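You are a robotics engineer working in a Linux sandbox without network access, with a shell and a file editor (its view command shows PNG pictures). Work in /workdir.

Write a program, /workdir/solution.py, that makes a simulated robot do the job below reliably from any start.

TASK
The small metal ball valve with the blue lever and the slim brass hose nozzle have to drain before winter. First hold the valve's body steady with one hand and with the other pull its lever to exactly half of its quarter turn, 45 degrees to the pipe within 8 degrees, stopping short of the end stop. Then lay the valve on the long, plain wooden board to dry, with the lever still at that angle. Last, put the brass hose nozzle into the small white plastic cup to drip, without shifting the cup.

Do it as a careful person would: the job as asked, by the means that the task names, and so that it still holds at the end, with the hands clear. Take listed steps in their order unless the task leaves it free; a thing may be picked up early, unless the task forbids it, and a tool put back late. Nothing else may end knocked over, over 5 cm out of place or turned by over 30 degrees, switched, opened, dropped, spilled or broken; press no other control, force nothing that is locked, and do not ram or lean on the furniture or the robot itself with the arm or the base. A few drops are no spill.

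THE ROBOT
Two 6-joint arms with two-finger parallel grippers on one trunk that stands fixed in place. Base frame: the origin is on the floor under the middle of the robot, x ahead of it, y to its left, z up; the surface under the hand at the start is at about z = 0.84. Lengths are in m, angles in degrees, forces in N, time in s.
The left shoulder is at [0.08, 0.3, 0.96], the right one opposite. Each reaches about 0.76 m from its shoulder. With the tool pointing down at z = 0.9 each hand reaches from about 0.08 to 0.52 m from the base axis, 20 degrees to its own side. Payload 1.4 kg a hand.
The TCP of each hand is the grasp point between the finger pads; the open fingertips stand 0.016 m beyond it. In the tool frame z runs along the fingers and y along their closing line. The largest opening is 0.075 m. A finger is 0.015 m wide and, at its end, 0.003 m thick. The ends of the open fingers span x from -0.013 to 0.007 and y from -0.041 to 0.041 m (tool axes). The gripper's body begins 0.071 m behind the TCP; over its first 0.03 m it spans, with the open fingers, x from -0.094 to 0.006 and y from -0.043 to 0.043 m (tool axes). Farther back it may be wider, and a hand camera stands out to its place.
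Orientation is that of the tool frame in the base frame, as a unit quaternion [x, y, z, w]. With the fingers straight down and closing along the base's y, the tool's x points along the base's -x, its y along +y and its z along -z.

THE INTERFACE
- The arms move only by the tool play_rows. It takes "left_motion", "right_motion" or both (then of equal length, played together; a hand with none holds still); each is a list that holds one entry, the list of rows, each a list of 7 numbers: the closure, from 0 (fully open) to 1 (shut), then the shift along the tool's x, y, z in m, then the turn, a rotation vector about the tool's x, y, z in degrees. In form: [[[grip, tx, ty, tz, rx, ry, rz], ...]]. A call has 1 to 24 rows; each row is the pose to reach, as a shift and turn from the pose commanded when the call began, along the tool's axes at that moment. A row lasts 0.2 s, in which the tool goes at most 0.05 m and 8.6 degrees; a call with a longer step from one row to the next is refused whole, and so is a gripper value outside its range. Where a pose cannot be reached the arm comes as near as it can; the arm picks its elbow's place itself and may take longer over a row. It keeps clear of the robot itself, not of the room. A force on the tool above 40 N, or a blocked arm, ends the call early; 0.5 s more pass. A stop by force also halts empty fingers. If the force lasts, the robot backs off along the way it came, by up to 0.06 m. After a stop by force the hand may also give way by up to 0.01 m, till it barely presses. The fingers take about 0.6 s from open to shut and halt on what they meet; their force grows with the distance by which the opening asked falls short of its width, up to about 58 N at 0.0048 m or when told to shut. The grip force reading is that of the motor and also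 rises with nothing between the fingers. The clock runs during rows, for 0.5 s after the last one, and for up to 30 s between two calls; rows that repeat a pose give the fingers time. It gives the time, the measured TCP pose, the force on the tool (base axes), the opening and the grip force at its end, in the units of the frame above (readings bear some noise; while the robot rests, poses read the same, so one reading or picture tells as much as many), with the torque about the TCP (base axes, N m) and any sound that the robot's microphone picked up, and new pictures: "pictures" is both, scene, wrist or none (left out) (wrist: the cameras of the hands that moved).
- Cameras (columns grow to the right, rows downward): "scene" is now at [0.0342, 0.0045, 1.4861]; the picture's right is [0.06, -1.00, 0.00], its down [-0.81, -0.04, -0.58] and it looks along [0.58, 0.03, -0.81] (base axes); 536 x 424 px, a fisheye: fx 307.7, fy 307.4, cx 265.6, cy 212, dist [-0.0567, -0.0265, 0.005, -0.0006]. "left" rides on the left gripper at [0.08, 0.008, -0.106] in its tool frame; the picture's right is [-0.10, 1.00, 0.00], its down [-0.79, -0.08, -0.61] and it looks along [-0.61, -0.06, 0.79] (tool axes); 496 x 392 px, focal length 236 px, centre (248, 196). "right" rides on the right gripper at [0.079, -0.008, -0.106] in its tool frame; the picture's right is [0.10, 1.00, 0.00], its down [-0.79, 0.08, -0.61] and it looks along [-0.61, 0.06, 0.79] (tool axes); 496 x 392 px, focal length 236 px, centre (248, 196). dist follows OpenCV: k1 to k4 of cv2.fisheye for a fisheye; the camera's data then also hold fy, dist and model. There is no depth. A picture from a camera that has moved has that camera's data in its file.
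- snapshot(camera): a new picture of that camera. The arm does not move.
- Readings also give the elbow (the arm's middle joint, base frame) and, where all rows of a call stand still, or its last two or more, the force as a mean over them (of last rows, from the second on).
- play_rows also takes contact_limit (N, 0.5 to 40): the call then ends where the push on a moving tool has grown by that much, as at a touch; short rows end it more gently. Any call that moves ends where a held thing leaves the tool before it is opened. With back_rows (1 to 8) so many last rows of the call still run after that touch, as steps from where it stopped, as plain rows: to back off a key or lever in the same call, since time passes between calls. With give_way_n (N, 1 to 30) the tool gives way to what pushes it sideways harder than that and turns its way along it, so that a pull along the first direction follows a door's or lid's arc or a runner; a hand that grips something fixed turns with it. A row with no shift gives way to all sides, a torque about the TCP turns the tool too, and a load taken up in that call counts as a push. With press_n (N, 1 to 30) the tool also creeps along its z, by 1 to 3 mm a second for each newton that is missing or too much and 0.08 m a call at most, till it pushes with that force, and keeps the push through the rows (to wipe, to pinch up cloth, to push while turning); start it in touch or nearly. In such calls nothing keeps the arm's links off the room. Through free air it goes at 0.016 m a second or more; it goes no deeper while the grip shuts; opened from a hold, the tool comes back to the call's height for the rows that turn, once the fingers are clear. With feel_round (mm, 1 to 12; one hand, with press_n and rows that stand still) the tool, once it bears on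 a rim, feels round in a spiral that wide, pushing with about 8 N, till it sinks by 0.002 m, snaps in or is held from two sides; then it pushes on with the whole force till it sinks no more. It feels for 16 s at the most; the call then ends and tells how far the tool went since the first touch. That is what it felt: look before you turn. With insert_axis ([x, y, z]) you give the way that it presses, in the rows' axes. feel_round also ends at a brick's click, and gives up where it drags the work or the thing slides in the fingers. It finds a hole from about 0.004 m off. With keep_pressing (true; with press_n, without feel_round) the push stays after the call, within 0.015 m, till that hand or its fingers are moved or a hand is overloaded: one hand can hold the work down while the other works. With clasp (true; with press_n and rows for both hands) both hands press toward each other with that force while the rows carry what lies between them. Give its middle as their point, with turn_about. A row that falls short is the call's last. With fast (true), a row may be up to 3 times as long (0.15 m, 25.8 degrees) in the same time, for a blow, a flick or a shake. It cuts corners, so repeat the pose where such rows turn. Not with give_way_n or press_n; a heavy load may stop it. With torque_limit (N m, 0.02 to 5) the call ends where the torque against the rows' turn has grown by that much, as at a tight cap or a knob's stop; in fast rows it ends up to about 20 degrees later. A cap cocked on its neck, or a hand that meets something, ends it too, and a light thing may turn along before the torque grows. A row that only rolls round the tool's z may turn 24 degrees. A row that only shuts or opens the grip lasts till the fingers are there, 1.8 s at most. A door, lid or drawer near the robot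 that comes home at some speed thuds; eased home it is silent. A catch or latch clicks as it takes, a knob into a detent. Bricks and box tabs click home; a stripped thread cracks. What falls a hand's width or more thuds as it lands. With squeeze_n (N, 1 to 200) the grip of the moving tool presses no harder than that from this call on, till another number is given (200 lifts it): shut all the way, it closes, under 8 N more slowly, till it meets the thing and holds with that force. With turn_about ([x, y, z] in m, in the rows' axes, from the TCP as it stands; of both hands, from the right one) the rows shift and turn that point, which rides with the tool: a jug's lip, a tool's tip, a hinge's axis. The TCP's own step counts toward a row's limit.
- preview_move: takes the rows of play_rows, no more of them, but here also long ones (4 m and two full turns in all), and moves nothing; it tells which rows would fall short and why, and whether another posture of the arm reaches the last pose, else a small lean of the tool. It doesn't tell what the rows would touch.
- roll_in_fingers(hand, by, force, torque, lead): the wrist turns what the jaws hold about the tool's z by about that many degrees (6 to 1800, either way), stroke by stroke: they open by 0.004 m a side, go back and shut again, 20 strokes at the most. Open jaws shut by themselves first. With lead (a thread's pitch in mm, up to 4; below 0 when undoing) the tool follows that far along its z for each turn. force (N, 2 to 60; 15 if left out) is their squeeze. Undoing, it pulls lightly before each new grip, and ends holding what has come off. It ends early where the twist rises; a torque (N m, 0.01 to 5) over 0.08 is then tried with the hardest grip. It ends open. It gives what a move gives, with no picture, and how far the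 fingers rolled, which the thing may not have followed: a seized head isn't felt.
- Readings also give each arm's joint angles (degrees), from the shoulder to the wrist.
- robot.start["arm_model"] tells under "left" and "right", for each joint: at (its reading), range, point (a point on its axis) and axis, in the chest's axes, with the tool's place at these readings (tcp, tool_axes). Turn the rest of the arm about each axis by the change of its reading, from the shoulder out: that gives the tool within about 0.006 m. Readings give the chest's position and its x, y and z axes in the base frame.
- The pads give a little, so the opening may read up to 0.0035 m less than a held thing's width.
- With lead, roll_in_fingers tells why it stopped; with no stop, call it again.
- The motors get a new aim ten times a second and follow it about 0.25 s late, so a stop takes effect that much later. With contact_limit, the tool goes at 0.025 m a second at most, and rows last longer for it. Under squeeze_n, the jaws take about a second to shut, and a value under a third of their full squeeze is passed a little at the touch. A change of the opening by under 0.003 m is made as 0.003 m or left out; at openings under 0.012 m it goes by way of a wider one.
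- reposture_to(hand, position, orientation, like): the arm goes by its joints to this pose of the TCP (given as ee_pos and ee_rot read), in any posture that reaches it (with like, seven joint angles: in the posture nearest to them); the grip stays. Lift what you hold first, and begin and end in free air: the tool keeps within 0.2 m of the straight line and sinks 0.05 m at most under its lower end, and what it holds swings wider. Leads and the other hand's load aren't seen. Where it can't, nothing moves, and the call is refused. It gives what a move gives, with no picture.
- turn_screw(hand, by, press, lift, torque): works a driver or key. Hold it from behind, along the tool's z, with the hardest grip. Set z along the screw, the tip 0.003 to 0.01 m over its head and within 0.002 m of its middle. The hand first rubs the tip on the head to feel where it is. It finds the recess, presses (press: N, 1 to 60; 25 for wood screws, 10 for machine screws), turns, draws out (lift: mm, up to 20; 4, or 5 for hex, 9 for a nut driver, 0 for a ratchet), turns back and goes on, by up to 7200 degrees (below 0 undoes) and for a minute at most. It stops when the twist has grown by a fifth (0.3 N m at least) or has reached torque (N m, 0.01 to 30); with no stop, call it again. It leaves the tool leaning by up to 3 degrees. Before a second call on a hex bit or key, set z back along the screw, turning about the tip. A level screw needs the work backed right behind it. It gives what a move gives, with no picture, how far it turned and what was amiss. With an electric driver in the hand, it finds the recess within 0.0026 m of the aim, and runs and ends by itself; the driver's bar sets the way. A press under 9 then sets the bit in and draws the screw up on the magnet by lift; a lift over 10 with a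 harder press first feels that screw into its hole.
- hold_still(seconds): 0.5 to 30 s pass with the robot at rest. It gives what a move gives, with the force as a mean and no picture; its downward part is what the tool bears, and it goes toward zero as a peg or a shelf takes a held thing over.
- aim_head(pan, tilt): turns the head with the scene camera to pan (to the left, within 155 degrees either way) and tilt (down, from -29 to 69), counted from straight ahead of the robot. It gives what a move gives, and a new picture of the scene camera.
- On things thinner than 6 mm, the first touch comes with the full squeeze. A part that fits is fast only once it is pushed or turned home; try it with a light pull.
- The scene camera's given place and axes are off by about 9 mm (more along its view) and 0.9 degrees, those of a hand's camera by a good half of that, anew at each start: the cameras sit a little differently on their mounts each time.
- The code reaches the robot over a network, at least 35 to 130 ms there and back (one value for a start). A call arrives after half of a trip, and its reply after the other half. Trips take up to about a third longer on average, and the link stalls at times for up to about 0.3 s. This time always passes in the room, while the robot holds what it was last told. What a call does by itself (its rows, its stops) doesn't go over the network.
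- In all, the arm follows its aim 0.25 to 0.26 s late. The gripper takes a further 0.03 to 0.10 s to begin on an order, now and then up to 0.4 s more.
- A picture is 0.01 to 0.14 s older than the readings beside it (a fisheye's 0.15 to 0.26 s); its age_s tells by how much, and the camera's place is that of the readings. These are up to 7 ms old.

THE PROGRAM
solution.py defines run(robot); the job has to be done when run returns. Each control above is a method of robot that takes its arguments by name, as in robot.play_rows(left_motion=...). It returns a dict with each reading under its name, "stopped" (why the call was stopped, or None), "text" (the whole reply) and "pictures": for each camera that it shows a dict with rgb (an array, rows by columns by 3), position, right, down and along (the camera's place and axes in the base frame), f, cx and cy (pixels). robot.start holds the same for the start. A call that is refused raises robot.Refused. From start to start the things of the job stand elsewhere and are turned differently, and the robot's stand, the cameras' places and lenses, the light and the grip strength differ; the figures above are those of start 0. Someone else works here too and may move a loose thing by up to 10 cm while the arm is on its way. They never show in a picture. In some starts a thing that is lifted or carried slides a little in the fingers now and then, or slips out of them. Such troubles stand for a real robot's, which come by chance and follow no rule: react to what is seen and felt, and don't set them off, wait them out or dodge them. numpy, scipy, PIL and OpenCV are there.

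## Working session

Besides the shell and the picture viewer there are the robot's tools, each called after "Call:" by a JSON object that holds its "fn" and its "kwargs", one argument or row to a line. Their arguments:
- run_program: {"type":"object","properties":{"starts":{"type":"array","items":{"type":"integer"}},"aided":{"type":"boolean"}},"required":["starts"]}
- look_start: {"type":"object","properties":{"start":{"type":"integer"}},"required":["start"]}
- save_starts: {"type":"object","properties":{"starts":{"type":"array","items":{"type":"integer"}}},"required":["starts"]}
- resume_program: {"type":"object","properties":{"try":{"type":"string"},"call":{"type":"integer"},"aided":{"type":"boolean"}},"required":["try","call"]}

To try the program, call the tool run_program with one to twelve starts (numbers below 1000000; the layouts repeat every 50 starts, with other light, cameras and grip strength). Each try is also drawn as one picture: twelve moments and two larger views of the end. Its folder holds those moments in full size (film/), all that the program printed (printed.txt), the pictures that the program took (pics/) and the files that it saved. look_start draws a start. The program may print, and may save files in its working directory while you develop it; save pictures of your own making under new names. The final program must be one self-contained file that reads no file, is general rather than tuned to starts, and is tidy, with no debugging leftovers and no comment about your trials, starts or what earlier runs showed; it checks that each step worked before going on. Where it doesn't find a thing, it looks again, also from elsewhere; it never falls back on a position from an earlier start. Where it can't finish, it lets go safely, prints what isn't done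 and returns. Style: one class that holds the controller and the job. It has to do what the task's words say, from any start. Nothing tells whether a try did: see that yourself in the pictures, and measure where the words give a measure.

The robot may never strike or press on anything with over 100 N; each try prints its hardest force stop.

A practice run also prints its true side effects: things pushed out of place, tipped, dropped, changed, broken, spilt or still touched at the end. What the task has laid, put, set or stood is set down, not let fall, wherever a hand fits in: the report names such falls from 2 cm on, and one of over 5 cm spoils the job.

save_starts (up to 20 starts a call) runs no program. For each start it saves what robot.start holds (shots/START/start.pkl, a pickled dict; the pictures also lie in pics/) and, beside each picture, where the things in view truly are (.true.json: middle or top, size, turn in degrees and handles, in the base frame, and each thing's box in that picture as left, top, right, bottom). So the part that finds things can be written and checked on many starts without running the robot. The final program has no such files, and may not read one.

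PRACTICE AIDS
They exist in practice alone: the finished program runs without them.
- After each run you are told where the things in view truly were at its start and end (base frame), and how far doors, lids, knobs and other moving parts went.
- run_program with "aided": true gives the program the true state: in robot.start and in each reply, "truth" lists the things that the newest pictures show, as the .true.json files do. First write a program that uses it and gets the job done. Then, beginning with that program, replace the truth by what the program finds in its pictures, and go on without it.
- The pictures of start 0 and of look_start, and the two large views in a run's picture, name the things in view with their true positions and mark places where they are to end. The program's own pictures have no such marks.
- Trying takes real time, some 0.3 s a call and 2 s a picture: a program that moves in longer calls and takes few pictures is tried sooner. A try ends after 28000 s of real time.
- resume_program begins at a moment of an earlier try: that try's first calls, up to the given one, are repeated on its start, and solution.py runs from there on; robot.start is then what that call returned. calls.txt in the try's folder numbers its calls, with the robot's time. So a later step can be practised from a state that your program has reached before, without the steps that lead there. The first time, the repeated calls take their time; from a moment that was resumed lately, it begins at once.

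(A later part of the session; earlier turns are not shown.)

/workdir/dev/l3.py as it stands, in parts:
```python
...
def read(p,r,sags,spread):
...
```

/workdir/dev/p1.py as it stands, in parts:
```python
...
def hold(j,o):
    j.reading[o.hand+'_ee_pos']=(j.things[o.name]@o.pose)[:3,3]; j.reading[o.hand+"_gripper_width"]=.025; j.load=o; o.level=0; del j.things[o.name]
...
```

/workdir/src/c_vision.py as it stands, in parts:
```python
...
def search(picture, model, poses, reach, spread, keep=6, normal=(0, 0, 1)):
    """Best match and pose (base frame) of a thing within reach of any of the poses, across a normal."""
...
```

Call:
{"fn": "run_program", "kwargs": {
  "starts": [150,151,152,153,154,155,156,157,158,159,163,175],
  "aided": true
}}

```text
start 150: the program ran to its end; ended at 216 s after 142 calls; force stops 0; side effects: none; picture: runs/042_start150/film.png
truly, at the start (base frame, m): ball valve middle [0.577, -0.099, 0.862], turned -89.0 degrees; ball valve lever middle [0.577, -0.114, 0.888], turned to 0.0 degrees (shut 90.0, open 0.0); oak shelf board middle [0.432, -0.077, 0.85], turned -127.0 degrees; hose nozzle middle [0.578, 0.022, 0.882], turned -46.0 degrees; mixing cup middle [0.571, 0.13, 0.873], turned -45.0 degrees; chore list middle [0.535, -0.28, 0.84], its own corners [[0.584, -0.206, 0.84], [0.474, -0.215, 0.84], [0.486, -0.355, 0.84], [0.596, -0.345, 0.84]], 100% lying open; trailer hubcap middle [0.44, -0.55, 0.853], turned -90.0 degrees; wheel cloth middle [0.677, -0.447, 0.843], its own corners [[0.746, -0.522, 0.844], [0.749, -0.383, 0.843], [0.611, -0.375, 0.845], [0.608, -0.514, 0.843]], 100% lying open; tin of paste wax middle [0.73, -0.26, 0.853], turned 90.0 degrees; sanding block middle [0.74, -0.1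, 0.855], turned 90.0 degrees; waxing brush middle [0.72, 0.06, 0.882], turned 90.0 degrees
truly, at the end (base frame, m): ball valve middle [0.444, -0.072, 0.882], turned 57.0 degrees; ball valve lever middle [0.458, -0.069, 0.908], turned to 45.9 degrees (shut 90.0, open 0.0); oak shelf board middle [0.432, -0.077, 0.85], turned -127.0 degrees; hose nozzle middle [0.577, 0.128, 0.887], turned -34.0 degrees; mixing cup middle [0.574, 0.129, 0.873], turned -44.0 degrees; trailer hubcap middle [0.44, -0.55, 0.853], turned -90.0 degrees; chore list middle [0.535, -0.28, 0.84], its own corners [[0.584, -0.206, 0.84], [0.474, -0.215, 0.84], [0.486, -0.355, 0.84], [0.596, -0.345, 0.84]], 100% lying open; wheel cloth middle [0.677, -0.447, 0.843], its own corners [[0.746, -0.522, 0.844], [0.749, -0.383, 0.843], [0.611, -0.375, 0.845], [0.608, -0.514, 0.843]], 100% lying open; tin of paste wax middle [0.73, -0.26, 0.853], turned 90.0 degrees
truly, parts that move: ball valve lever turns from 90 (shut) to 0 (open) degrees: 0 at the start, 0 to 45.9 on the way, 45.9 at the end; spray bottle trigger turns from 0 (shut) to 20 (open) degrees: -0 at the start, -0 to -0 on the way, -0 at the end
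Done.

start 151: the program ran to its end; ended at 234 s after 158 calls; force stops 0; side effects: none; picture: runs/042_start151/film.png
truly, at the start (base frame, m): ball valve middle [0.617, -0.078, 0.862], turned 20.0 degrees; ball valve lever middle [0.631, -0.073, 0.888], turned to 0.0 degrees (shut 90.0, open 0.0); oak shelf board middle [0.456, 0.076, 0.85], turned 62.0 degrees; hose nozzle middle [0.709, 0.034, 0.882], turned -7.0 degrees; mixing cup middle [0.61, 0.083, 0.873], turned -31.0 degrees; chore list middle [0.585, -0.28, 0.84], its own corners [[0.634, -0.206, 0.84], [0.524, -0.215, 0.84], [0.536, -0.355, 0.84], [0.646, -0.345, 0.84]], 100% lying open; trailer hubcap middle [0.49, -0.55, 0.853], turned -90.0 degrees; wheel cloth middle [0.727, -0.447, 0.843], its own corners [[0.796, -0.522, 0.844], [0.799, -0.383, 0.843], [0.661, -0.375, 0.845], [0.658, -0.514, 0.843]], 100% lying open; tin of paste wax middle [0.78, -0.26, 0.853], turned 90.0 degrees; sanding block middle [0.79, -0.1, 0.855], turned 90.0 degrees
truly, at the end (base frame, m): ball valve middle [0.463, 0.088, 0.882], turned 63.0 degrees; ball valve lever middle [0.477, 0.093, 0.908], turned to 47.0 degrees (shut 90.0, open 0.0); oak shelf board middle [0.456, 0.076, 0.85], turned 62.0 degrees; hose nozzle middle [0.622, 0.084, 0.887], turned -66.0 degrees; mixing cup middle [0.62, 0.081, 0.873], turned -29.0 degrees; trailer hubcap middle [0.49, -0.55, 0.853], turned -90.0 degrees; chore list middle [0.585, -0.28, 0.84], its own corners [[0.634, -0.206, 0.84], [0.524, -0.215, 0.84], [0.536, -0.355, 0.84], [0.646, -0.345, 0.84]], 100% lying open; wheel cloth middle [0.727, -0.447, 0.843], its own corners [[0.796, -0.522, 0.844], [0.799, -0.383, 0.843], [0.661, -0.375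, 0.845], [0.658, -0.514, 0.843]], 100% lying open
truly, parts that move: ball valve lever turns from 90 (shut) to 0 (open) degrees: 0 at the start, 0 to 51.1 on the way, 47 at the end
Done.

start 152: the program ran to its end; ended at 282 s after 174 calls; force stops 0; side effects: none; picture: runs/042_start152/film.png
truly, at the start (base frame, m): ball valve middle [0.536, -0.154, 0.862], turned -141.0 degrees; ball valve lever middle [0.524, -0.163, 0.888], turned to 0.0 degrees (shut 90.0, open 0.0); oak shelf board middle [0.47, 0.064, 0.85], turned -77.0 degrees; hose nozzle middle [0.595, 0.069, 0.882], turned 101.0 degrees; mixing cup middle [0.696, 0.148, 0.873], turned -165.0 degrees; chore list middle [0.585, -0.28, 0.84], its own corners [[0.634, -0.206, 0.84], [0.524, -0.215, 0.84], [0.536, -0.355, 0.84], [0.646, -0.345, 0.84]], 100% lying open; trailer hubcap middle [0.49, -0.55, 0.853], turned -90.0 degrees; wheel cloth middle [0.727, -0.447, 0.843], its own corners [[0.796, -0.522, 0.844], [0.799, -0.383, 0.843], [0.661, -0.375, 0.845], [0.658, -0.514, 0.843]], 100% lying open; tin of paste wax middle [0.78, -0.26, 0.853], turned 90.0 degrees; sanding block middle [0.79, -0.1, 0.855], turned 90.0 degrees
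truly, at the end (base frame, m): ball valve middle [0.477, 0.07, 0.882], turned 70.0 degrees; ball valve lever middle [0.491, 0.077, 0.908], turned to 45.4 degrees (shut 90.0, open 0.0); oak shelf board middle [0.47, 0.064, 0.85], turned -77.0 degrees; hose nozzle middle [0.693, 0.15, 0.887], turned 162.0 degrees; mixing cup middle [0.696, 0.148, 0.873], turned -165.0 degrees; trailer hubcap middle [0.49, -0.55, 0.853], turned -90.0 degrees; chore list middle [0.585, -0.28, 0.84], its own corners [[0.634, -0.206, 0.84], [0.524, -0.215, 0.84], [0.536, -0.355, 0.84], [0.646, -0.345, 0.84]], 100% lying open; wheel cloth middle [0.727, -0.447, 0.843], its own corners [[0.796, -0.522, 0.844], [0.799, -0.383, 0.843], [0.661, -0.375, 0.845], [0.658, -0.514, 0.843]], 100% lying open
truly, parts that move: ball valve lever turns from 90 (shut) to 0 (open) degrees: 0 at the start, 0 to 45.4 on the way, 45.4 at the end; spray bottle trigger turns from 0 (shut) to 20 (open) degrees: -0 at the start, -0 to -0 on the way, -0 at the end
Done.

start 153: the program ran to its end; ended at 174 s after 118 calls; force stops 0; side effects: none; picture: runs/042_start153/film.png
truly, at the start (base frame, m): ball valve middle [0.552, -0.052, 0.862], turned 2.0 degrees; ball valve lever middle [0.567, -0.051, 0.888], turned to 0.0 degrees (shut 90.0, open 0.0); oak shelf board middle [0.4, 0.153, 0.85], turned 74.0 degrees; hose nozzle middle [0.51, 0.132, 0.882], turned -180.0 degrees; mixing cup middle [0.569, 0.242, 0.873], turned 83.0 degrees; chore list middle [0.535, -0.23, 0.84], its own corners [[0.584, -0.156, 0.84], [0.474, -0.165, 0.84], [0.486, -0.305, 0.84], [0.596, -0.295, 0.84]], 100% lying open; trailer hubcap middle [0.44, -0.5, 0.853], turned -90.0 degrees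; wheel cloth middle [0.677, -0.397, 0.843], its own corners [[0.746, -0.472, 0.844], [0.749, -0.333, 0.843], [0.611, -0.325, 0.845], [0.608, -0.464, 0.843]], 100% lying open; waxing brush middle [0.681, 0.157, 0.882], turned 90.0 degrees; tin of paste wax middle [0.73, -0.21, 0.853], turned 90.0 degrees; sanding block middle [0.74, -0.05, 0.855], turned 90.0 degrees; spray bottle middle [0.75, -0.55, 0.975], turned -70.0 degrees; spray bottle trigger middle [0.737, -0.516, 1.065], turned to -0.0 degrees (shut 0.0, open 20.0)
truly, at the end (base frame, m): ball valve middle [0.408, 0.162, 0.882], turned 73.0 degrees; ball valve lever middle [0.421, 0.169, 0.908], turned to 46.0 degrees (shut 90.0, open 0.0); oak shelf board middle [0.4, 0.153, 0.85], turned 74.0 degrees; hose nozzle middle [0.571, 0.242, 0.886], turned -168.0 degrees; mixing cup middle [0.569, 0.242, 0.873], turned 83.0 degrees; trailer hubcap middle [0.44, -0.5, 0.853], turned -90.0 degrees; chore list middle [0.535, -0.23, 0.84], its own corners [[0.584, -0.156, 0.84], [0.474, -0.165, 0.84], [0.486, -0.305, 0.84], [0.596, -0.295, 0.84]], 100% lying open; wheel cloth middle [0.677, -0.397, 0.843], its own corners [[0.746, -0.472, 0.844], [0.749, -0.333, 0.843], [0.611, -0.325, 0.845], [0.608, -0.464, 0.843]], 100% lying open; spray bottle trigger middle [0.737, -0.516, 1.065], turned to -0.0 degrees (shut 0.0, open 20.0); waxing brush middle [0.681, 0.157, 0.882], turned 90.0 degrees
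truly, parts that move: ball valve lever turns from 90 (shut) to 0 (open) degrees: 0 at the start, 0 to 46 on the way, 46 at the end; spray bottle trigger turns from 0 (shut) to 20 (open) degrees: -0 at the start, -0 to -0 on the way, -0 at the end
Done.

start 154: the program ran to its end; ended at 181 s after 117 calls; force stops 0; side effects: none; picture: runs/042_start154/film.png
truly, at the start (base frame, m): ball valve middle [0.545, -0.069, 0.862], turned 50.0 degrees; ball valve lever middle [0.555, -0.057, 0.888], turned to 0.0 degrees (shut 90.0, open 0.0); oak shelf board middle [0.428, 0.065, 0.85], turned -172.0 degrees; hose nozzle middle [0.738, -0.109, 0.882], turned -158.0 degrees; mixing cup middle [0.62, 0.061, 0.873], turned -25.0 degrees; chore list middle [0.485, -0.38, 0.84], its own corners [[0.534, -0.306, 0.84], [0.424, -0.315, 0.84], [0.436, -0.455, 0.84], [0.546, -0.445, 0.84]], 100% lying open; tin of paste wax middle [0.68, -0.36, 0.853], turned 90.0 degrees; sanding block middle [0.69, -0.2, 0.855], turned 90.0 degrees; wheel cloth middle [0.627, -0.547, 0.843], its own corners [[0.696, -0.622, 0.844], [0.699, -0.483, 0.843], [0.561, -0.475, 0.845], [0.558, -0.614, 0.843]], 100% lying open
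truly, at the end (base frame, m): ball valve middle [0.434, 0.067, 0.882], turned 10.0 degrees; ball valve lever middle [0.446, 0.058, 0.908], turned to 44.9 degrees (shut 90.0, open 0.0); oak shelf board middle [0.428, 0.065, 0.85], turned -172.0 degrees; hose nozzle middle [0.623, 0.063, 0.886], turned -138.0 degrees; mixing cup middle [0.62, 0.061, 0.873], turned -25.0 degrees; chore list middle [0.485, -0.38, 0.84], its own corners [[0.534, -0.306, 0.84], [0.424, -0.315, 0.84], [0.436, -0.455, 0.84], [0.546, -0.445, 0.84]], 100% lying open; trailer hubcap middle [0.39, -0.65, 0.853], turned -90.0 degrees; tin of paste wax middle [0.68, -0.36, 0.853], turned 90.0 degrees; wheel cloth middle [0.627, -0.547, 0.843], its own corners [[0.696, -0.622, 0.844], [0.699, -0.483, 0.843], [0.561, -0.475, 0.845], [0.558, -0.614, 0.843]], 100% lying open; sanding block middle [0.69, -0.2, 0.855], turned 90.0 degrees
truly, parts that move: ball valve lever turns from 90 (shut) to 0 (open) degrees: 0 at the start, 0 to 45 on the way, 44.9 at the end; second garage door section turns from -4 (shut) to 100 (open) degrees: 0 at the start, 0 to 0 on the way, 0 at the end
Done.

start 155: the program ran to its end; ended at 314 s after 183 calls; force stops 1, the hardest at 40 N; side effects: none; picture: runs/042_start155/film.png
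truly, at the start (base frame, m): ball valve middle [0.455, -0.019, 0.862], turned -112.0 degrees; ball valve lever middle [0.449, -0.033, 0.888], turned to 0.0 degrees (shut 90.0, open 0.0); oak shelf board middle [0.41, 0.208, 0.85], turned -86.0 degrees; hose nozzle middle [0.627, 0.151, 0.882], turned -105.0 degrees; mixing cup middle [0.533, 0.23, 0.873], turned -30.0 degrees; chore list middle [0.535, -0.23, 0.84], its own corners [[0.584, -0.156, 0.84], [0.474, -0.165, 0.84], [0.486, -0.305, 0.84], [0.596, -0.295, 0.84]], 100% lying open; trailer hubcap middle [0.44, -0.5, 0.853], turned -90.0 degrees; wheel cloth middle [0.677, -0.397, 0.843], its own corners [[0.746, -0.472, 0.844], [0.749, -0.333, 0.843], [0.611, -0.325, 0.845], [0.608, -0.464, 0.843]], 100% lying open; waxing brush middle [0.72, 0.199, 0.882], turned 90.0 degrees; tin of paste wax middle [0.73, -0.21, 0.853], turned 90.0 degrees; sanding block middle [0.74, -0.05, 0.855], turned 90.0 degrees; spray bottle middle [0.75, -0.55, 0.975], turned -70.0 degrees; spray bottle trigger middle [0.737, -0.516, 1.065], turned to -0.0 degrees (shut 0.0, open 20.0)
truly, at the end (base frame, m): ball valve middle [0.407, 0.218, 0.882], turned 93.0 degrees; ball valve lever middle [0.417, 0.229, 0.908], turned to 45.0 degrees (shut 90.0, open 0.0); oak shelf board middle [0.41, 0.208, 0.85], turned -86.0 degrees; hose nozzle middle [0.539, 0.234, 0.887], turned -158.0 degrees; mixing cup middle [0.536, 0.229, 0.873], turned -29.0 degrees; trailer hubcap middle [0.44, -0.5, 0.853], turned -90.0 degrees; chore list middle [0.535, -0.23, 0.84], its own corners [[0.584, -0.156, 0.84], [0.474, -0.165, 0.84], [0.486, -0.305, 0.84], [0.596, -0.295, 0.84]], 100% lying open; wheel cloth middle [0.677, -0.397, 0.843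], its own corners [[0.746, -0.472, 0.844], [0.749, -0.333, 0.843], [0.611, -0.325, 0.845], [0.608, -0.464, 0.843]], 100% lying open; spray bottle trigger middle [0.737, -0.516, 1.065], turned to -0.0 degrees (shut 0.0, open 20.0); waxing brush middle [0.72, 0.199, 0.882], turned 90.0 degrees
truly, parts that move: ball valve lever turns from 90 (shut) to 0 (open) degrees: 0 at the start, 0 to 45 on the way, 45 at the end; spray bottle trigger turns from 0 (shut) to 20 (open) degrees: -0 at the start, -0 to -0 on the way, -0 at the end
Done.

start 156: the program ran to its end; ended at 186 s after 119 calls; force stops 0; side effects: none; picture: runs/042_start156/film.png
truly, at the start (base frame, m): ball valve middle [0.455, -0.15, 0.862], turned -105.0 degrees; ball valve lever middle [0.451, -0.164, 0.888], turned to 0.0 degrees (shut 90.0, open 0.0); oak shelf board middle [0.43, 0.002, 0.85], turned 166.0 degrees; hose nozzle middle [0.609, -0.082, 0.882], turned -101.0 degrees; mixing cup middle [0.638, 0.05, 0.873], turned 9.0 degrees; chore list middle [0.535, -0.28, 0.84], its own corners [[0.584, -0.206, 0.84], [0.474, -0.215, 0.84], [0.486, -0.355, 0.84], [0.596, -0.345, 0.84]], 100% lying open; trailer hubcap middle [0.44, -0.55, 0.853], turned -90.0 degrees; tin of paste wax middle [0.73, -0.26, 0.853], turned 90.0 degrees; waxing brush middle [0.72, 0.073, 0.882], turned 90.0 degrees; sanding block middle [0.74, -0.1, 0.855], turned 90.0 degrees
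truly, at the end (base frame, m): ball valve middle [0.429, 0.004, 0.882], turned -20.0 degrees; ball valve lever middle [0.436, -0.01, 0.908], turned to 44.1 degrees (shut 90.0, open 0.0); oak shelf board middle [0.43, 0.002, 0.85], turned 166.0 degrees; hose nozzle middle [0.641, 0.046, 0.887], turned -80.0 degrees; mixing cup middle [0.639, 0.05, 0.873], turned 9.0 degrees; trailer hubcap middle [0.44, -0.55, 0.853], turned -90.0 degrees; chore list middle [0.535, -0.28, 0.84], its own corners [[0.584, -0.206, 0.84], [0.474, -0.215, 0.84], [0.486, -0.355, 0.84], [0.596, -0.345, 0.84]], 100% lying open; wheel cloth middle [0.677, -0.447, 0.843], its own corners [[0.746, -0.522, 0.844], [0.749, -0.383, 0.843], [0.611, -0.375, 0.845], [0.608, -0.514, 0.843]], 100% lying open
truly, parts that move: ball valve lever turns from 90 (shut) to 0 (open) degrees: 0 at the start, 0 to 44.1 on the way, 44.1 at the end
Done.

start 157: the program ran to its end; ended at 243 s after 160 calls; force stops 0; side effects: none; picture: runs/042_start157/film.png
truly, at the start (base frame, m): ball valve middle [0.59, -0.078, 0.862], turned -145.0 degrees; ball valve lever middle [0.578, -0.087, 0.888], turned to 0.0 degrees (shut 90.0, open 0.0); oak shelf board middle [0.442, 0.145, 0.85], turned 94.0 degrees; hose nozzle middle [0.577, 0.022, 0.882], turned 159.0 degrees; mixing cup middle [0.572, 0.205, 0.873], turned -4.0 degrees; chore list middle [0.585, -0.28, 0.84], its own corners [[0.634, -0.206, 0.84], [0.524, -0.215, 0.84], [0.536, -0.355, 0.84], [0.646, -0.345, 0.84]], 100% lying open; trailer hubcap middle [0.49, -0.55, 0.853], turned -90.0 degrees; wheel cloth middle [0.727, -0.447, 0.843], its own corners [[0.796, -0.522, 0.844], [0.799, -0.383, 0.843], [0.661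, -0.375, 0.845], [0.658, -0.514, 0.843]], 100% lying open; tin of paste wax middle [0.78, -0.26, 0.853], turned 90.0 degrees; waxing brush middle [0.741, 0.107, 0.882], turned 90.0 degrees; sanding block middle [0.79, -0.1, 0.855], turned 90.0 degrees
truly, at the end (base frame, m): ball valve middle [0.454, 0.097, 0.882], turned 52.0 degrees; ball valve lever middle [0.469, 0.098, 0.908], turned to 45.0 degrees (shut 90.0, open 0.0); oak shelf board middle [0.442, 0.145, 0.85], turned 94.0 degrees; hose nozzle middle [0.576, 0.207, 0.887], turned 93.0 degrees; mixing cup middle [0.575, 0.204, 0.873], turned -4.0 degrees; trailer hubcap middle [0.49, -0.55, 0.853], turned -90.0 degrees; chore list middle [0.585, -0.28, 0.84], its own corners [[0.634, -0.206, 0.84], [0.524, -0.215, 0.84], [0.536, -0.355, 0.84], [0.646, -0.345, 0.84]], 100% lying open; wheel cloth middle [0.727, -0.447, 0.843], its own corners [[0.796, -0.522, 0.844], [0.799, -0.383, 0.843], [0.661, -0.375, 0.845], [0.658, -0.514, 0.843]], 100% lying open
truly, parts that move: ball valve lever turns from 90 (shut) to 0 (open) degrees: 0 at the start, 0 to 45 on the way, 45 at the end
Done.

start 158: the program ran to its end; ended at 289 s after 183 calls; force stops 0; side effects: none; picture: runs/042_start158/film.png
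truly, at the start (base frame, m): ball valve middle [0.655, -0.067, 0.862], turned -112.0 degrees; ball valve lever middle [0.65, -0.081, 0.888], turned to 0.0 degrees (shut 90.0, open 0.0); oak shelf board middle [0.475, 0.099, 0.85], turned 98.0 degrees; hose nozzle middle [0.63, 0.136, 0.882], turned -107.0 degrees; mixing cup middle [0.623, 0.046, 0.873], turned 150.0 degrees; chore list middle [0.585, -0.28, 0.84], its own corners [[0.634, -0.206, 0.84], [0.524, -0.215, 0.84], [0.536, -0.355, 0.84], [0.646, -0.345, 0.84]], 100% lying open; trailer hubcap middle [0.49, -0.55, 0.853], turned -90.0 degrees; wheel cloth middle [0.727, -0.447, 0.843], its own corners [[0.796, -0.522, 0.844], [0.799, -0.383, 0.843], [0.661, -0.375, 0.845], [0.658, -0.514, 0.843]], 100% lying open; tin of paste wax middle [0.78, -0.26, 0.853], turned 90.0 degrees; sanding block middle [0.79, -0.1, 0.855], turned 90.0 degrees
truly, at the end (base frame, m): ball valve middle [0.482, 0.078, 0.882], turned 70.0 degrees; ball valve lever middle [0.496, 0.084, 0.908], turned to 45.2 degrees (shut 90.0, open 0.0); oak shelf board middle [0.475, 0.099, 0.85], turned 98.0 degrees; hose nozzle middle [0.634, 0.046, 0.887], turned -91.0 degrees; mixing cup middle [0.625, 0.045, 0.873], turned 150.0 degrees; trailer hubcap middle [0.49, -0.55, 0.853], turned -90.0 degrees; chore list middle [0.585, -0.28, 0.84], its own corners [[0.634, -0.206, 0.84], [0.524, -0.215, 0.84], [0.536, -0.355, 0.84], [0.646, -0.345, 0.84]], 100% lying open; wheel cloth middle [0.727, -0.447, 0.843], its own corners [[0.796, -0.522, 0.844], [0.799, -0.383, 0.843], [0.661, -0.375, 0.845], [0.658, -0.514, 0.843]], 100% lying open
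truly, parts that move: ball valve lever turns from 90 (shut) to 0 (open) degrees: 0 at the start, 0 to 45.2 on the way, 45.2 at the end
Done.

start 159: the program ran to its end; ended at 169 s after 114 calls; force stops 0; side effects: none; picture: runs/042_start159/film.png
truly, at the start (base frame, m): ball valve middle [0.495, -0.063, 0.862], turned 94.0 degrees; ball valve lever middle [0.494, -0.048, 0.888], turned to 0.0 degrees (shut 90.0, open 0.0); oak shelf board middle [0.454, 0.144, 0.85], turned 105.0 degrees; hose nozzle middle [0.591, 0.06, 0.882], turned -106.0 degrees; mixing cup middle [0.637, 0.173, 0.873], turned 108.0 degrees; chore list middle [0.585, -0.28, 0.84], its own corners [[0.634, -0.206, 0.84], [0.524, -0.215, 0.84], [0.536, -0.355, 0.84], [0.646, -0.345, 0.84]], 100% lying open; trailer hubcap middle [0.49, -0.55, 0.853], turned -90.0 degrees; wheel cloth middle [0.727, -0.447, 0.843], its own corners [[0.796, -0.522, 0.844], [0.799, -0.383, 0.843], [0.661, -0.375, 0.845], [0.658, -0.514, 0.843]], 100% lying open; tin of paste wax middle [0.78, -0.26, 0.853], turned 90.0 degrees; waxing brush middle [0.77, 0.161, 0.882], turned 90.0 degrees; sanding block middle [0.79, -0.1, 0.855], turned 90.0 degrees
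truly, at the end (base frame, m): ball valve middle [0.455, 0.15, 0.882], turned 87.0 degrees; ball valve lever middle [0.466, 0.16, 0.908], turned to 45.2 degrees (shut 90.0, open 0.0); oak shelf board middle [0.454, 0.144, 0.85], turned 105.0 degrees; hose nozzle middle [0.641, 0.178, 0.887], turned -72.0 degrees; mixing cup middle [0.637, 0.173, 0.873], turned 108.0 degrees; trailer hubcap middle [0.49, -0.55, 0.853], turned -90.0 degrees; chore list middle [0.585, -0.28, 0.84], its own corners [[0.634, -0.206, 0.84], [0.524, -0.215, 0.84], [0.536, -0.355, 0.84], [0.646, -0.345, 0.84]], 100% lying open; wheel cloth middle [0.727, -0.447, 0.843], its own corners [[0.796, -0.522, 0.844], [0.799, -0.383, 0.843], [0.661, -0.375, 0.845], [0.658, -0.514, 0.843]], 100% lying open
truly, parts that move: ball valve lever turns from 90 (shut) to 0 (open) degrees: 0 at the start, 0 to 45.2 on the way, 45.2 at the end
Done.

start 163: the program ran to its end; ended at 751 s after 388 calls; force stops 0; side effects: none; picture: runs/042_start163/film.png
truly, at the start (base frame, m): ball valve middle [0.678, 0.009, 0.862], turned -97.0 degrees; ball valve lever middle [0.676, -0.006, 0.888], turned to 0.0 degrees (shut 90.0, open 0.0); oak shelf board middle [0.464, 0.101, 0.85], turned 136.0 degrees; hose nozzle middle [0.713, 0.083, 0.882], turned 90.0 degrees; mixing cup middle [0.7, 0.194, 0.873], turned -16.0 degrees; chore list middle [0.585, -0.28, 0.84], its own corners [[0.634, -0.206, 0.84], [0.524, -0.215, 0.84], [0.536, -0.355, 0.84], [0.646, -0.345, 0.84]], 100% lying open; trailer hubcap middle [0.49, -0.55, 0.853], turned -90.0 degrees; wheel cloth middle [0.727, -0.447, 0.843], its own corners [[0.796, -0.522, 0.844], [0.799, -0.383, 0.843], [0.661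, -0.375, 0.845], [0.658, -0.514, 0.843]], 100% lying open; tin of paste wax middle [0.78, -0.26, 0.853], turned 90.0 degrees; sanding block middle [0.79, -0.1, 0.855], turned 90.0 degrees
truly, at the end (base frame, m): ball valve middle [0.474, 0.102, 0.882], turned 22.0 degrees; ball valve lever middle [0.488, 0.096, 0.908], turned to 45.5 degrees (shut 90.0, open 0.0); oak shelf board middle [0.464, 0.101, 0.85], turned 136.0 degrees; hose nozzle middle [0.765, 0.053, 0.85], turned 57.0 degrees; mixing cup middle [0.7, 0.194, 0.873], turned -16.0 degrees; trailer hubcap middle [0.49, -0.55, 0.853], turned -90.0 degrees; chore list middle [0.585, -0.28, 0.84], its own corners [[0.634, -0.206, 0.84], [0.524, -0.215, 0.84], [0.536, -0.355, 0.84], [0.646, -0.345, 0.84]], 100% lying open
truly, parts that move: ball valve lever turns from 90 (shut) to 0 (open) degrees: 0 at the start, 0 to 45.5 on the way, 45.5 at the end
Not done: putting the nozzle into the cup (the nozzle is out of reach).

start 175: the program ran to its end; ended at 177 s after 115 calls; force stops 0; side effects: none; picture: runs/042_start175/film.png
truly, at the start (base frame, m): ball valve middle [0.573, -0.068, 0.862], turned 104.0 degrees; ball valve lever middle [0.569, -0.054, 0.888], turned to 0.0 degrees (shut 90.0, open 0.0); oak shelf board middle [0.478, 0.094, 0.85], turned 176.0 degrees; hose nozzle middle [0.734, 0.093, 0.882], turned -151.0 degrees; mixing cup middle [0.701, 0.194, 0.873], turned 103.0 degrees; chore list middle [0.585, -0.28, 0.84], its own corners [[0.634, -0.206, 0.84], [0.524, -0.215, 0.84], [0.536, -0.355, 0.84], [0.646, -0.345, 0.84]], 100% lying open; trailer hubcap middle [0.49, -0.55, 0.853], turned -90.0 degrees; wheel cloth middle [0.727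, -0.447, 0.843], its own corners [[0.796, -0.522, 0.844], [0.799, -0.383, 0.843], [0.661, -0.375, 0.845], [0.658, -0.514, 0.843]], 100% lying open; tin of paste wax middle [0.78, -0.26, 0.853], turned 90.0 degrees; sanding block middle [0.79, -0.1, 0.855], turned 90.0 degrees
truly, at the end (base frame, m): ball valve middle [0.485, 0.1, 0.882], turned -5.0 degrees; ball valve lever middle [0.495, 0.088, 0.908], turned to 44.9 degrees (shut 90.0, open 0.0); oak shelf board middle [0.478, 0.094, 0.85], turned 176.0 degrees; hose nozzle middle [0.705, 0.196, 0.887], turned -142.0 degrees; mixing cup middle [0.703, 0.195, 0.873], turned 103.0 degrees; trailer hubcap middle [0.49, -0.55, 0.853], turned -90.0 degrees; chore list middle [0.585, -0.28, 0.84], its own corners [[0.634, -0.206, 0.84], [0.524, -0.215, 0.84], [0.536, -0.355, 0.84], [0.646, -0.345, 0.84]], 100% lying open; wheel cloth middle [0.727, -0.447, 0.843], its own corners [[0.796, -0.522, 0.844], [0.799, -0.383, 0.843], [0.661, -0.375, 0.845], [0.658, -0.514, 0.843]], 100% lying open
truly, parts that move: ball valve lever turns from 90 (shut) to 0 (open) degrees: 0 at the start, 0 to 44.9 on the way, 44.9 at the end; second garage door section turns from -4 (shut) to 100 (open) degrees: 0 at the start, 0 to 0 on the way, 0 at the end
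Done.
```

```bash
cd /workdir && python3 dev/sum.py 042_start151 042_start152 042_start155 042_start158 042_start163 | cut -c1-620
```

```text
042_start151 Done. cup 10
   take:v,r,c0.00,o75,D 
   !31 pick/take: the valve is not where it was
   take:v,r,c0.00,o75,D h[-27 0 22|39 w26] L2/0.0 L41/44.3 L50/50.9 L44/47.0 h[-27 0 21|40 w26] rel(z0.883 t2) take:n,l,c11.20,o75,D h[1 2 60|71 w16] h[8 0 59|68 w16] rel(z0.887 t2)
042_start152 Done. cup 0
   take:v,r,c3.00,o75,- h[33 0 21|37 w26] h[30 0 20|46 w26] rel(z0.863 t2) take:v,r,c0.19,o75,D ~~ STOP stopped in row 7 (rig 
   !99 pick/take: the valve slipped
   rel(z0.862 t1) take:v,r,c0.07,o75,D h[-29 0 17|29 w26] L3/0.0 L2/0.0 L46/45.4 h[-30 0 18|34 w26] rel(z0.883 t2) take:n,l,c0.31,o75,D h[0 0 61|57 w17] h[0 -1 62|55 w17] rel(z0.887 t2)
042_start155 Done. cup 3
   take:v,r,c3.00,o75,- h[32 0 19|38 w26] ~~ STOP stopped in row 12 (ri 
   !48 travel: the valve slipped
   
   !51 recover/travel: the valve slipped
   take:v,r,c5.48,o52,- h[31 -10 23|12 w26] rel(z0.865 t18) take:v,r,c0.00,o75,D 
   !140 pick/take: the valve is not where it was
   take:v,r,c0.00,o75,D h[-35 0 19|57 w26] L0/0.8 L46/45.0 h[-30 0 17|52 w26] rel(z0.884 t5) take:n,l,c0.00,o75,D h[1 -1 62|43 w18] h[0 0 62|44 w18] rel(z0.887 t1)
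042_start158 Done. cup 2
   take:v,r,c3.75,o75,- h[29 0 19|45 w26] rel(z0.863 t4) take:v,r,c0.76,o75,D h[-30 0 21|28 w26] L0/0.0 L46/45.2 h[-28 0 20|31 w26] rel(z0.883 t4) take:n,l,c0.36,o75,D h[1 -6 77|53 w12] 
   !212 stand_nozzle/find_cup/travel: the nozzle slipped
   rel(z0.883 t2) take:n,l,c0.28,o75,D h[-1 2 62|54 w17] h[0 1 62|55 w17] rel(z0.887 t3)
042_start163 Not done cup 0
   take:v,r,c11.79,o75,- ~the arm is stretched h[34 0 19|53 w26] ~~ STOP stopped in row 7 (rig 
   !51 travel: the valve slipped
   take:v,r,c8.25,o75,- h[31 -8 12|-20 w26] rel(z0.856 t102) take:v,r,c9.29,o75,- h[-31 -8 12|-14 w26] rel(z0.856 t105) take:v,l,c9.81,o52,- h[-31 -10 23|14 w26] rel(z0.865 t19) take:v,r,c0.35,o75,D h[-31 0 20|34 w26] L2/0.6 L46/45.5 h[-37 -1 22|56 w26] rel(z0.89 t15) take:n,l,c0.97,o75,D 
   !397 pick/take: the nozzle slipped
   rel(z0.883 t2) take:n,l,c0.30,o75,D 
   !453 pick/take: the nozzle slipped
   rel(z0.883 t2) take:n,l,c0.24,o75,D ~~ STOP stopped in row 7 (lef 
   !510 pick/take: the nozzle slipped
   
   !542 pick: the nozzle is out of reach
   
   !566 pick: the nozzle is out of reach
   
   !590 pick: the nozzle is out of reach
   
   !614 pick: the nozzle is out of reach
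   
   !647 pick: the nozzle is out of reach
  
```

```bash
cd /workdir && sed -n '378,545p' runs/042_start163/log.txt | grep -E "take|grip|TRUE hose|!|~|fit.* nozzle|settle" | cut -c1-125 | awk '!(/TRUE/ && p ~ /TRUE/ && ++n%2) {print} {p=$0}' | head -75
```

```text
    > take <nozzle left c0.97 o75 D [0 0 63|150 65 180]> [720 70 845|0 2 -1] t=432 #223
      fit61 nozzle 0.58 [709 76 847|0 4 -2] d [-9, 6, 2]
      settle l [695 89 921|157 62 -173] miss [0, -1, 0] clear 21 #227 F [-9, 2, 0]
      fit62 nozzle 0.58 [709 78 847|0 3 -2] d [0, 2, 0]
      settle l [713 80 910|156 63 -173] miss [1, 1, -1] clear 20 #229 F [-12, 3, 0]
      fit63 nozzle 0.63 [709 79 848|0 2 -3] d [-1, 1, 0]
      settle l [711 81 910|157 64 -172] miss [3, 0, -1] clear 20 #230 F [-12, 3, 0]
         TRUE hose nozzle ([0.713, 0.083, 0.883], 91.0, 0)
      grip l 0.0184 7.8
         TRUE hose nozzle ([0.713, 0.083, 0.883], 93.0, 0)
      grip l 0.0177 48.8
         TRUE hose nozzle ([0.703, 0.086, 0.902], 103.0, 2)
      ! drain_nozzle/pick/take: RuntimeError('the nozzle slipped')
       TRUE hose nozzle ([0.7, 0.087, 0.886], 103.0, 3)
       TRUE hose nozzle ([0.704, 0.086, 0.883], 103.0, 3)
       TRUE hose nozzle ([0.71, 0.084, 0.883], 103.0, 2)
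       TRUE hose nozzle ([0.705, 0.085, 0.883], 103.0, 4)
  grip l 0.0148 0.1
  grip l 0.0338 0.0
    fit66 nozzle 0.59 [686 100 840|0 0 0] d [16, 100, 0]
    fit69 nozzle 0.56 [709 74 845|0 0 -3] d [23, -24, 5]
    > take <nozzle left c0.30 o75 D [0 0 63|150 60 -180]> [709 74 845|0 0 -3] t=474 #251
      fit70 nozzle 0.56 [701 81 846|0 1 -2] d [-8, 6, 0]
      settle l [683 95 921|155 60 -175] miss [-1, 0, -1] clear 22 #254 F [0, 0, 2]
      fit71 nozzle 0.63 [700 82 847|0 1 -3] d [-1, 2, 1]
      settle l [701 86 910|155 61 -174] miss [1, 0, -1] clear 21 #257 F [-14, 5, 0]
      fit72 nozzle 0.68 [698 80 847|0 0 -4] d [-2, -2, 0]
      settle l [698 84 910|156 61 -173] miss [2, 1, -1] clear 19 #259 F [7, -1, 1]
         TRUE hose nozzle ([0.701, 0.086, 0.883], 104.0, 0)
      grip l 0.0203 6.0
      grip l 0.0194 49.7
         TRUE hose nozzle ([0.702, 0.085, 0.884], 108.0, 1)
      ! drain_nozzle/pick/take: RuntimeError('the nozzle slipped')
     TRUE hose nozzle ([0.702, 0.084, 0.884], 108.0, 1)
       TRUE hose nozzle ([0.704, 0.084, 0.883], 108.0, 1)
       TRUE hose nozzle ([0.709, 0.082, 0.883], 106.0, 2)
     TRUE hose nozzle ([0.699, 0.086, 0.883], 106.0, 0)
  grip l 0.0167 0.0
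  grip l 0.0357 0.0
    fit75 nozzle 0.60 [674 107 840|0 0 0] d [4, 187, 0]
    fit78 nozzle 0.54 [715 76 842|0 0 -4] d [41, -28, 2]
    fit79 nozzle 0.53 [713 76 843|0 0 -4] d [40, -28, 3]
    fit80 nozzle 0.56 [703 79 845|0 1 -2] d [-11, 1, 5]
    > take <nozzle left c0.24 o75 D [0 0 63|150 60 180]> [703 79 845|0 1 -2] t=517 #279
      fit81 nozzle 0.59 [701 81 847|0 0 -3] d [-3, 3, 2]
      settle l [682 96 921|155 61 -175] miss [0, 2, -1] clear 20 #282 F [-13, 4, 0]
      fit82 nozzle 0.65 [699 82 847|0 0 -3] d [-1, 1, 0]
      settle l [699 86 910|155 62 -174] miss [0, -1, -1] clear 22 #285 F [4, 0, 0]
      fit83 nozzle 0.67 [697 81 848|0 0 -4] d [-2, -1, 1]
      settle l [697 85 911|156 62 -173] miss [0, 0, -3] clear 22 #288 F [-1, 1, -2]
      grip l 0.0175 4.5
      grip l 0.0163 54.2
      ~ STOP stopped in row 7 (left hand): the held thing left the tool; the commanded pose is now the measured one
         TRUE hose nozzle ([0.765, 0.053, 0.85], 57.0, 98)
      ! drain_nozzle/pick/take: RuntimeError('the nozzle slipped')
  grip l 0.0401 0.0
    fit86 nozzle 0.13 [771 67 840|0 0 0] d [21, -13, 0]
    fit87 nozzle 0.32 [742 63 856|-30 82 -177] d [37, 5, 0]
    fit90 nozzle 0.12 [637 90 840|0 0 0] d [-33, 250, 0]
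    fit91 nozzle 0.14 [782 67 839|0 0 0] d [32, -13, -1]
      fit92 nozzle 0.43 [727 73 869|148 85 172] d [59, -29, 1]
      fit93 nozzle 0.15 [774 215 875|105 82 176] d [62, -66, 5]
      fit94 nozzle 0.47 [725 69 865|168 85 -168] d [57, -33, -3]
    ! drain_nozzle/pick: RuntimeError('the nozzle is out of reach')
```

```bash
cd /workdir && sed -n '/> take <nozzle/,$p' runs/042_start151/log.txt | grep -v "head_error\|^ *\. " | cut -c1-125 | head -60; grep -n "!\|~" runs/042_start155/log.txt | cut -c1-170
```

```text
    > take <nozzle left c11.20 o75 D [0 0 63|-180 70 -180]> [730 39 833|0 -1 2] t=186 #123
      travel l [682 35 927|173 71 173] miss [0, -3, 0] clear 16 #124 F [1, -2, 2]
      fit42 nozzle 0.54 [714 39 840|0 3 3] d [-13, 0, 7]
      settle l [695 36 913|174 67 173] miss [0, 0, -1] clear 12 #127 F [-8, 4, -1]
      fit43 nozzle 0.53 [714 39 840|0 4 3] d [1, 0, 0]
      settle l [719 36 903|174 66 173] miss [-1, 0, 0] clear -4 #129 F [-10, 4, 0]
      fit44 nozzle 0.47 [711 39 841|0 4 3] d [-3, 0, 1]
      settle l [716 36 904|174 66 173] miss [2, 0, -1] clear -5 #130 F [-10, 4, 0]
         TRUE hose nozzle ([0.709, 0.035, 0.883], -7.0, 1)
      grip l 0.0167 6.9
      grip l 0.0159 57.1
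         TRUE hose nozzle ([0.704, 0.037, 0.917], -7.0, 2)
      fit45 nozzle 0.39 [706 44 875|0 6 6] d [-1, -1, 3]
      hold [1 2 60|-174 71 -174] 0.0159
  > stand_nozzle t=203 #134
       TRUE hose nozzle ([0.528, 0.128, 0.982], -67.0, 32)
    travel l [538 118 1000|122 36 -178] miss [3, -2, -7] clear 32 #135 F [12, -4, 3]
    fit46 cup 0.57 [617 83 846|30 -2 -1] d [-2, -5, 5]
    = find_cup [614 82 846|0 0 0]
    fit47 nozzle 0.51 [519 149 947|-60 32 -3] d [-1, 4, 4]
    hold [8 0 59|178 68 178] 0.0159
       TRUE hose nozzle ([0.586, 0.123, 0.982], -67.0, 6)
    settle l [595 114 1001|118 63 179] miss [0, 2, -2] clear 35 #138 F [-1, -1, -2]
    fit48 cup 0.58 [622 87 842|0 -4 1] d [6, 4, -3]
       TRUE hose nozzle ([0.614, 0.087, 0.988], -67.0, 4)
       TRUE hose nozzle ([0.616, 0.086, 0.978], -66.0, 4)
       TRUE hose nozzle ([0.616, 0.086, 0.975], -66.0, 4)
    settle l [623 75 991|118 63 179] miss [0, 0, 1] clear 27 #142 F [1, 0, 0]
    > confirm_cup t=214 #142
      fit49 cup 0.37 [619 87 840|0 0 0] d [29, 7, 0]
      fit50 cup 0.46 [618 87 841|54 0 0] d [0, 0, 1]
       TRUE hose nozzle ([0.616, 0.085, 0.927], -66.0, 4)
    settle l [623 75 945|118 63 179] miss [1, -1, -1] clear -20 #144 F [2, 1, 1]
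    > lower [623 75 908|118 63 179] t=216 #144
         TRUE hose nozzle ([0.617, 0.084, 0.915], -66.0, 4)
         TRUE hose nozzle ([0.614, 0.085, 0.903], -66.0, 4)
         TRUE hose nozzle ([0.615, 0.085, 0.896], -66.0, 5)
         TRUE hose nozzle ([0.616, 0.085, 0.892], -66.0, 4)
         TRUE mixing cup ([0.612, 0.082, 0.873], -31.0, 0)
         TRUE hose nozzle ([0.617, 0.084, 0.887], -66.0, 4)
         TRUE mixing cup ([0.613, 0.081, 0.873], -31.0, 0)
         TRUE hose nozzle ([0.619, 0.084, 0.887], -66.0, 3)
         TRUE mixing cup ([0.614, 0.081, 0.873], -31.0, 0)
         TRUE hose nozzle ([0.621, 0.083, 0.887], -66.0, 2)
         TRUE mixing cup ([0.616, 0.08, 0.873], -31.0, 0)
    = lower True
       TRUE hose nozzle ([0.622, 0.085, 0.887], -66.0, 0)
       TRUE mixing cup ([0.62, 0.081, 0.873], -29.0, 0)
    grip l 0.0209 0.0
    grip l 0.0249 0.0
       TRUE hose nozzle ([0.622, 0.084, 0.887], -66.0, 0)
  > nozzle_in_cup t=228 #155
    > survey cup t=228 #155
      travel l [330 360 1030|180 10 180] miss [3, -1, 7] clear 179 #156 F [5, 0, 3]
      fit51 cup 0.46 [628 85 841|0 0 0] d [38, 5, 1]
      fit52 cup 0.51 [628 85 841|36 0 0] d [10, -2, 1]
    board[463 81 840|62 0 0] cup[628 85 840|36 0 0] valve[471 92 860|63 0 0] nozzle[625 85 847|-61 3 2]
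  = nozzle_in_cup True
45:  ~ STOP stopped in row 12 (right hand): the force on the tool passed its limit at 40 N (the readings are from after the stop); the commanded pose is now the measured 
48:  ! drain_valve/travel: RuntimeError('the valve slipped')
51:  ! recover/travel: RuntimeError('the valve slipped')
140:      ! drain_valve/pick/take: RuntimeError('the valve is not where it was')
```

```bash
cd /workdir && sed -n '450,466p' runs/042_start163/log.txt | cut -c1-125; sed -n '397,404p' runs/042_start163/log.txt | cut -c1-125; sed -n '231,235p;260,264p;289,292p' runs/042_start163/calls.txt | cut -c1-260; sed -n '196,222p' runs/042_start158/log.txt | cut -c1-125
```

```text
      grip l 0.0203 6.0
      grip l 0.0194 49.7
         TRUE hose nozzle ([0.702, 0.085, 0.884], 108.0, 1)
      ! drain_nozzle/pick/take: RuntimeError('the nozzle slipped')
> recover t=490 #262
     TRUE hose nozzle ([0.702, 0.084, 0.884], 108.0, 1)
  > lower [694 86 917|0 0 0] t=491 #263
    . [696.7, 84.9, 932.8]
       TRUE hose nozzle ([0.704, 0.084, 0.883], 108.0, 1)
    . [698.3, 84.8, 932.5]
       TRUE hose nozzle ([0.706, 0.083, 0.883], 107.0, 1)
    . [701.4, 83.6, 932.6]
       TRUE hose nozzle ([0.709, 0.082, 0.883], 106.0, 2)
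    . [695.6, 85.1, 933.3]
       TRUE hose nozzle ([0.702, 0.084, 0.883], 106.0, 4)
  = lower True
     TRUE hose nozzle ([0.699, 0.086, 0.883], 106.0, 0)
      ! drain_nozzle/pick/take: RuntimeError('the nozzle slipped')
> recover t=447 #233
  > lower [709 81 922|0 0 0] t=448 #234
    . [707.9, 81.3, 930.5]
       TRUE hose nozzle ([0.7, 0.087, 0.886], 103.0, 3)
    . [708.3, 81.6, 930.1]
       TRUE hose nozzle ([0.701, 0.087, 0.886], 103.0, 3)
    . [711.1, 80.5, 927.7]
231 443.6 s play_rows
232 445.0 s play_rows
233 447.1 s play_rows
234 448.2 s hold_still
235 449.4 s play_rows
260 485.7 s play_rows
261 487.1 s play_rows
262 489.6 s play_rows
263 490.7 s hold_still
264 492.0 s play_rows
289 528.9 s play_rows
290 530.4 s play_rows
291 532.5 s play_rows
292 533.7 s hold_still
      settle l [622 159 924|109 58 179] miss [0, -1, -1] clear 22 #110 F [4, 1, 2]
      fit36 nozzle 0.59 [631 136 846|0 -2 -2] d [0, 0, -1]
      head_error [-0.004, 0.004, 0.0] [630 138 840|0 0 0]
      settle l [629 138 909|109 58 178] miss [-2, 2, 0] clear 22 #112 F [-10, 1, 0]
      fit37 nozzle 0.61 [630 135 846|0 -2 -2] d [-1, -2, -1]
      head_error [-0.002, 0.005, 0.0] [628 136 840|0 0 0]
      settle l [628 137 909|109 57 178] miss [0, -1, 1] clear 22 #114 F [-9, 1, 0]
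         TRUE hose nozzle ([0.632, 0.137, 0.883], -107.0, 2)
      grip l 0.0177 6.8
         TRUE hose nozzle ([0.632, 0.137, 0.883], -108.0, 2)
      grip l 0.0169 57.9
         TRUE hose nozzle ([0.627, 0.137, 0.91], -110.0, 5)
      fit38 nozzle 0.57 [623 137 876|0 3 -5] d [-4, 4, -14]
      hold [1 -6 77|103 53 172] 0.012
  > stand_nozzle t=202 #118
       TRUE hose nozzle ([0.517, 0.097, 0.965], -96.0, 22)
    ! drain_nozzle/stand_nozzle/find_cup/travel: RuntimeError('the nozzle slipped')
> recover t=205 #119
     TRUE hose nozzle ([0.627, 0.135, 0.923], -111.0, 3)
  travel l [631 135 959|108 57 179] miss [-3, 1, 9] clear 37 #121 F [-5, 0, -2]
  > lower [628 136 924|0 0 0] t=209 #121
    . [630.2, 135.3, 944.6]
       TRUE hose nozzle ([0.628, 0.135, 0.898], -111.0, 4)
    . [628.4, 136.4, 934.4]
       TRUE hose nozzle ([0.626, 0.135, 0.888], -111.0, 4)
    . [629.3, 135.4, 929.5]
       TRUE hose nozzle ([0.627, 0.135, 0.884], -111.0, 4)
```

```bash
cd /workdir && cat > dev/slipstat.py <<'EOF'
import re,glob,sys
rows=[]
for f in sorted(glob.glob('/workdir/runs/0[2-9]*/log.txt')):
    run=f.split('/')[-2]
    if run[:3]<'020' or run[:3] in ('031','032','033'): continue
    L=open(f).read().split('\n'); cur=None; seq=[]
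    for l in L:
        m=re.search(r'> take <(\w+) (\w+) \S+ o(\d+) . \[(.*?)\|(.*?)\]',l)
        if m: cur=dict(n=m[1][0],tilt=m[5].split()[1],z=m[4].split()[2],w=None,h=[],slip=''); seq.append(cur)
        elif cur and re.search(r'grip [lr] 0\.0[0-3]\d* [3-6]\d',l) and cur['w'] is None: cur['w']=float(l.split()[2])*1000
        elif cur and l.strip().startswith('hold'): cur['h'].append(round(float(l.split()[-1])*1000,1))
        elif cur and 'slipped' in l and not cur['slip']: cur['slip']='LIFT' if 'take' in l else 'LATER'
    if any(c['slip'] or (c['h'] and c['w'] and c['w']-c['h'][-1]>.8) for c in seq):
        print(run,' '.join('%s%s/w%.0f%s%s'%(c['n'],c['tilt'],c['w'],'>%.0f'%c['h'][-1] if c['h'] and c['w']-c['h'][-1]>.8 else '','!'+c['slip'] if c['slip'] else '') for c in seq if c['w']))
    else: rows.append(run)
print(len(rows),'without')
EOF
python3 dev/slipstat.py
```

```text
020_start0 
020_start9 
026_start10 
026_start13 
028_start10 
029_start11 
029_start12 
029_start15 
029_start16 
034_start32 
035_start45 
035_start48 
035_start63 
036_start26 v40/w26!LATER v40/w26
036_start27 v40/w26!LATER v40/w26 v28/w26
036_start28 v40/w26!LATER v32/w26
036_start29 v40/w26!LATER v40/w26 v36/w26
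037_start26 v40/w26!LIFT v40/w26!LATER v9/w26!LATER v8/w26 v20/w26 v40/w26
037_start28 v40/w26!LATER v22/w35 v9/w34
037_start30 v32/w26!LATER v36/w26
037_start31 v40/w26!LATER v12/w26 v-19/w26 v22/w26 v40/w26
038_start28 v40/w26!LATER v5/w29 v6/w26 v40/w26
038_start31 v40/w26!LATER v6/w26 v40/w26
038_start33 v40/w26!LATER v6/w26 v40/w26
038_start34 v40/w26!LATER v-6/w26 v40/w26!LIFT v40/w26
039_start35 v40/w26!LATER v-1/w26 v-19/w26 v6/w26 v40/w26 n50/w16
039_start38 v40/w26 v24/w26 n55/w17!LIFT n55/w17
040_start45 v44/w26!LATER v8/w28 v-19/w26!LATER v6/w26 v36/w26 n65/w17
040_start46 v36/w26!LIFT v36/w26 n60/w18
041_start98 v40/w26 n65/w15!LIFT n65/w17!LIFT n65/w17
042_start152 v40/w26 v28/w26!LIFT v28/w26 n55/w17
042_start155 v40/w26!LATER v6/w29>26 v40/w26 n45/w18
042_start156 v16/w26 n55/w19>18
042_start158 v44/w26 v28/w26 n55/w17>12!LATER n55/w17
042_start163 v52/w26!LATER v-17/w26 v-6/w26 v7/w28>26 v32/w26 n65/w18!LIFT n60/w19!LIFT n60/w16!LIFT
49 without
```

```bash
cd /workdir && cat > dev/entrystat.py <<'EOF'
import re,glob,sys,numpy as np
A=[]
for f in sorted(glob.glob('/workdir/runs/0[3-9]*/log.txt')):
    run=f.split('/')[-2]
    if run[:3]<sys.argv[1]: continue
    L=open(f).read().split('\n'); cup=noz=None; on=0
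    for i,l in enumerate(L):
        m=re.search(r'TRUE mixing cup \(\[(.*?)\]',l)
        if m: cup=np.array(eval(m[1]))*1000
        m=re.search(r'TRUE hose nozzle \(\[(.*?)\], .*?, (.*?)\)',l)
        if m: noz=np.array(eval(m[1]))*1000; tl=m[2]
        if l.strip().startswith('hold'): hold=re.findall(r'-?[\d.]+',l)
        if '> confirm_cup' in l: on=1; c0=cup; top=noz-cup
        if on==1 and '> lower' in l:
            g=re.findall(r'-?\d+',l); h=np.radians(float(g[3])-180); R=np.array([[np.cos(h),np.sin(h)],[-np.sin(h),np.cos(h)]]); half=noz-c0; on=2; tilt=g[4]; t0=tl
        if on==2 and '= lower' in l: end=noz-c0; c1=cup; on=3
        if on==3 and '> nozzle_in_cup' in l:
            on=0; r=lambda v:(R@v[:2]).round().astype(int).tolist()
            A.append([*r(top),*r(half),*r(end),*top[:2],*half[:2],*end[:2]])
            if np.hypot(*(cup-c0)[:2])>=3: print(run[4:],'hd%.0f'%np.degrees(h),'tilt',tilt,'hold',hold[0],hold[2],'lean',t0,'top',r(top),'half',r(half),'end',r(end),'z%.0f'%(end[2]-14),'cup',r(c1-c0),r(cup-c0))
A=np.array(A); print(len(A),'heading frame',np.median(A,0)[:6],A.std(0)[:6].round(1),'base',np.median(A,0)[6:].round())
EOF
python3 dev/entrystat.py 039
```

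```text
start39 hd-60 tilt 49 hold -1 57 lean 5 top [-1, -3] half [-2, -5] end [3, -2] z1 cup [2, 1] [-4, -8]
start25 hd-40 tilt 61 hold -16 64 lean 22 top [-12, 11] half [-11, 12] end [-10, 12] z2 cup [-11, 7] [-9, 8]
start48 hd-60 tilt 60 hold 0 58 lean 6 top [4, 3] half [5, 1] end [11, 7] z1 cup [2, 2] [4, 3]
start113 hd-9 tilt 55 hold 5 58 lean 18 top [-21, 4] half [-24, 5] end [-16, 6] z16 cup [-34, 10] [-34, 10]
start94 hd-53 tilt 52 hold 3 60 lean 8 top [4, 5] half [6, 7] end [8, 7] z1 cup [3, 2] [4, 4]
start150 hd-39 tilt 40 hold 0 63 lean 2 top [-3, 0] half [-1, -1] end [5, 2] z0 cup [3, 1] [3, 1]
start151 hd-62 tilt 63 hold 8 59 lean 4 top [0, 7] half [1, 6] end [5, 10] z0 cup [5, 4] [6, 8]
start155 hd-60 tilt 44 hold 0 62 lean 2 top [-8, 1] half [-5, 3] end [-1, 6] z0 cup [2, 2] [2, 2]
start157 hd-49 tilt 45 hold 4 62 lean 1 top [-4, 0] half [-4, 0] end [1, 3] z0 cup [3, 2] [3, 2]
33 heading frame [-2.  3. -1.  2.  2.  3.] [5.  4.  5.3 4.4 5.  4.7] base [0. 2. 0. 1. 4. 1.]
```

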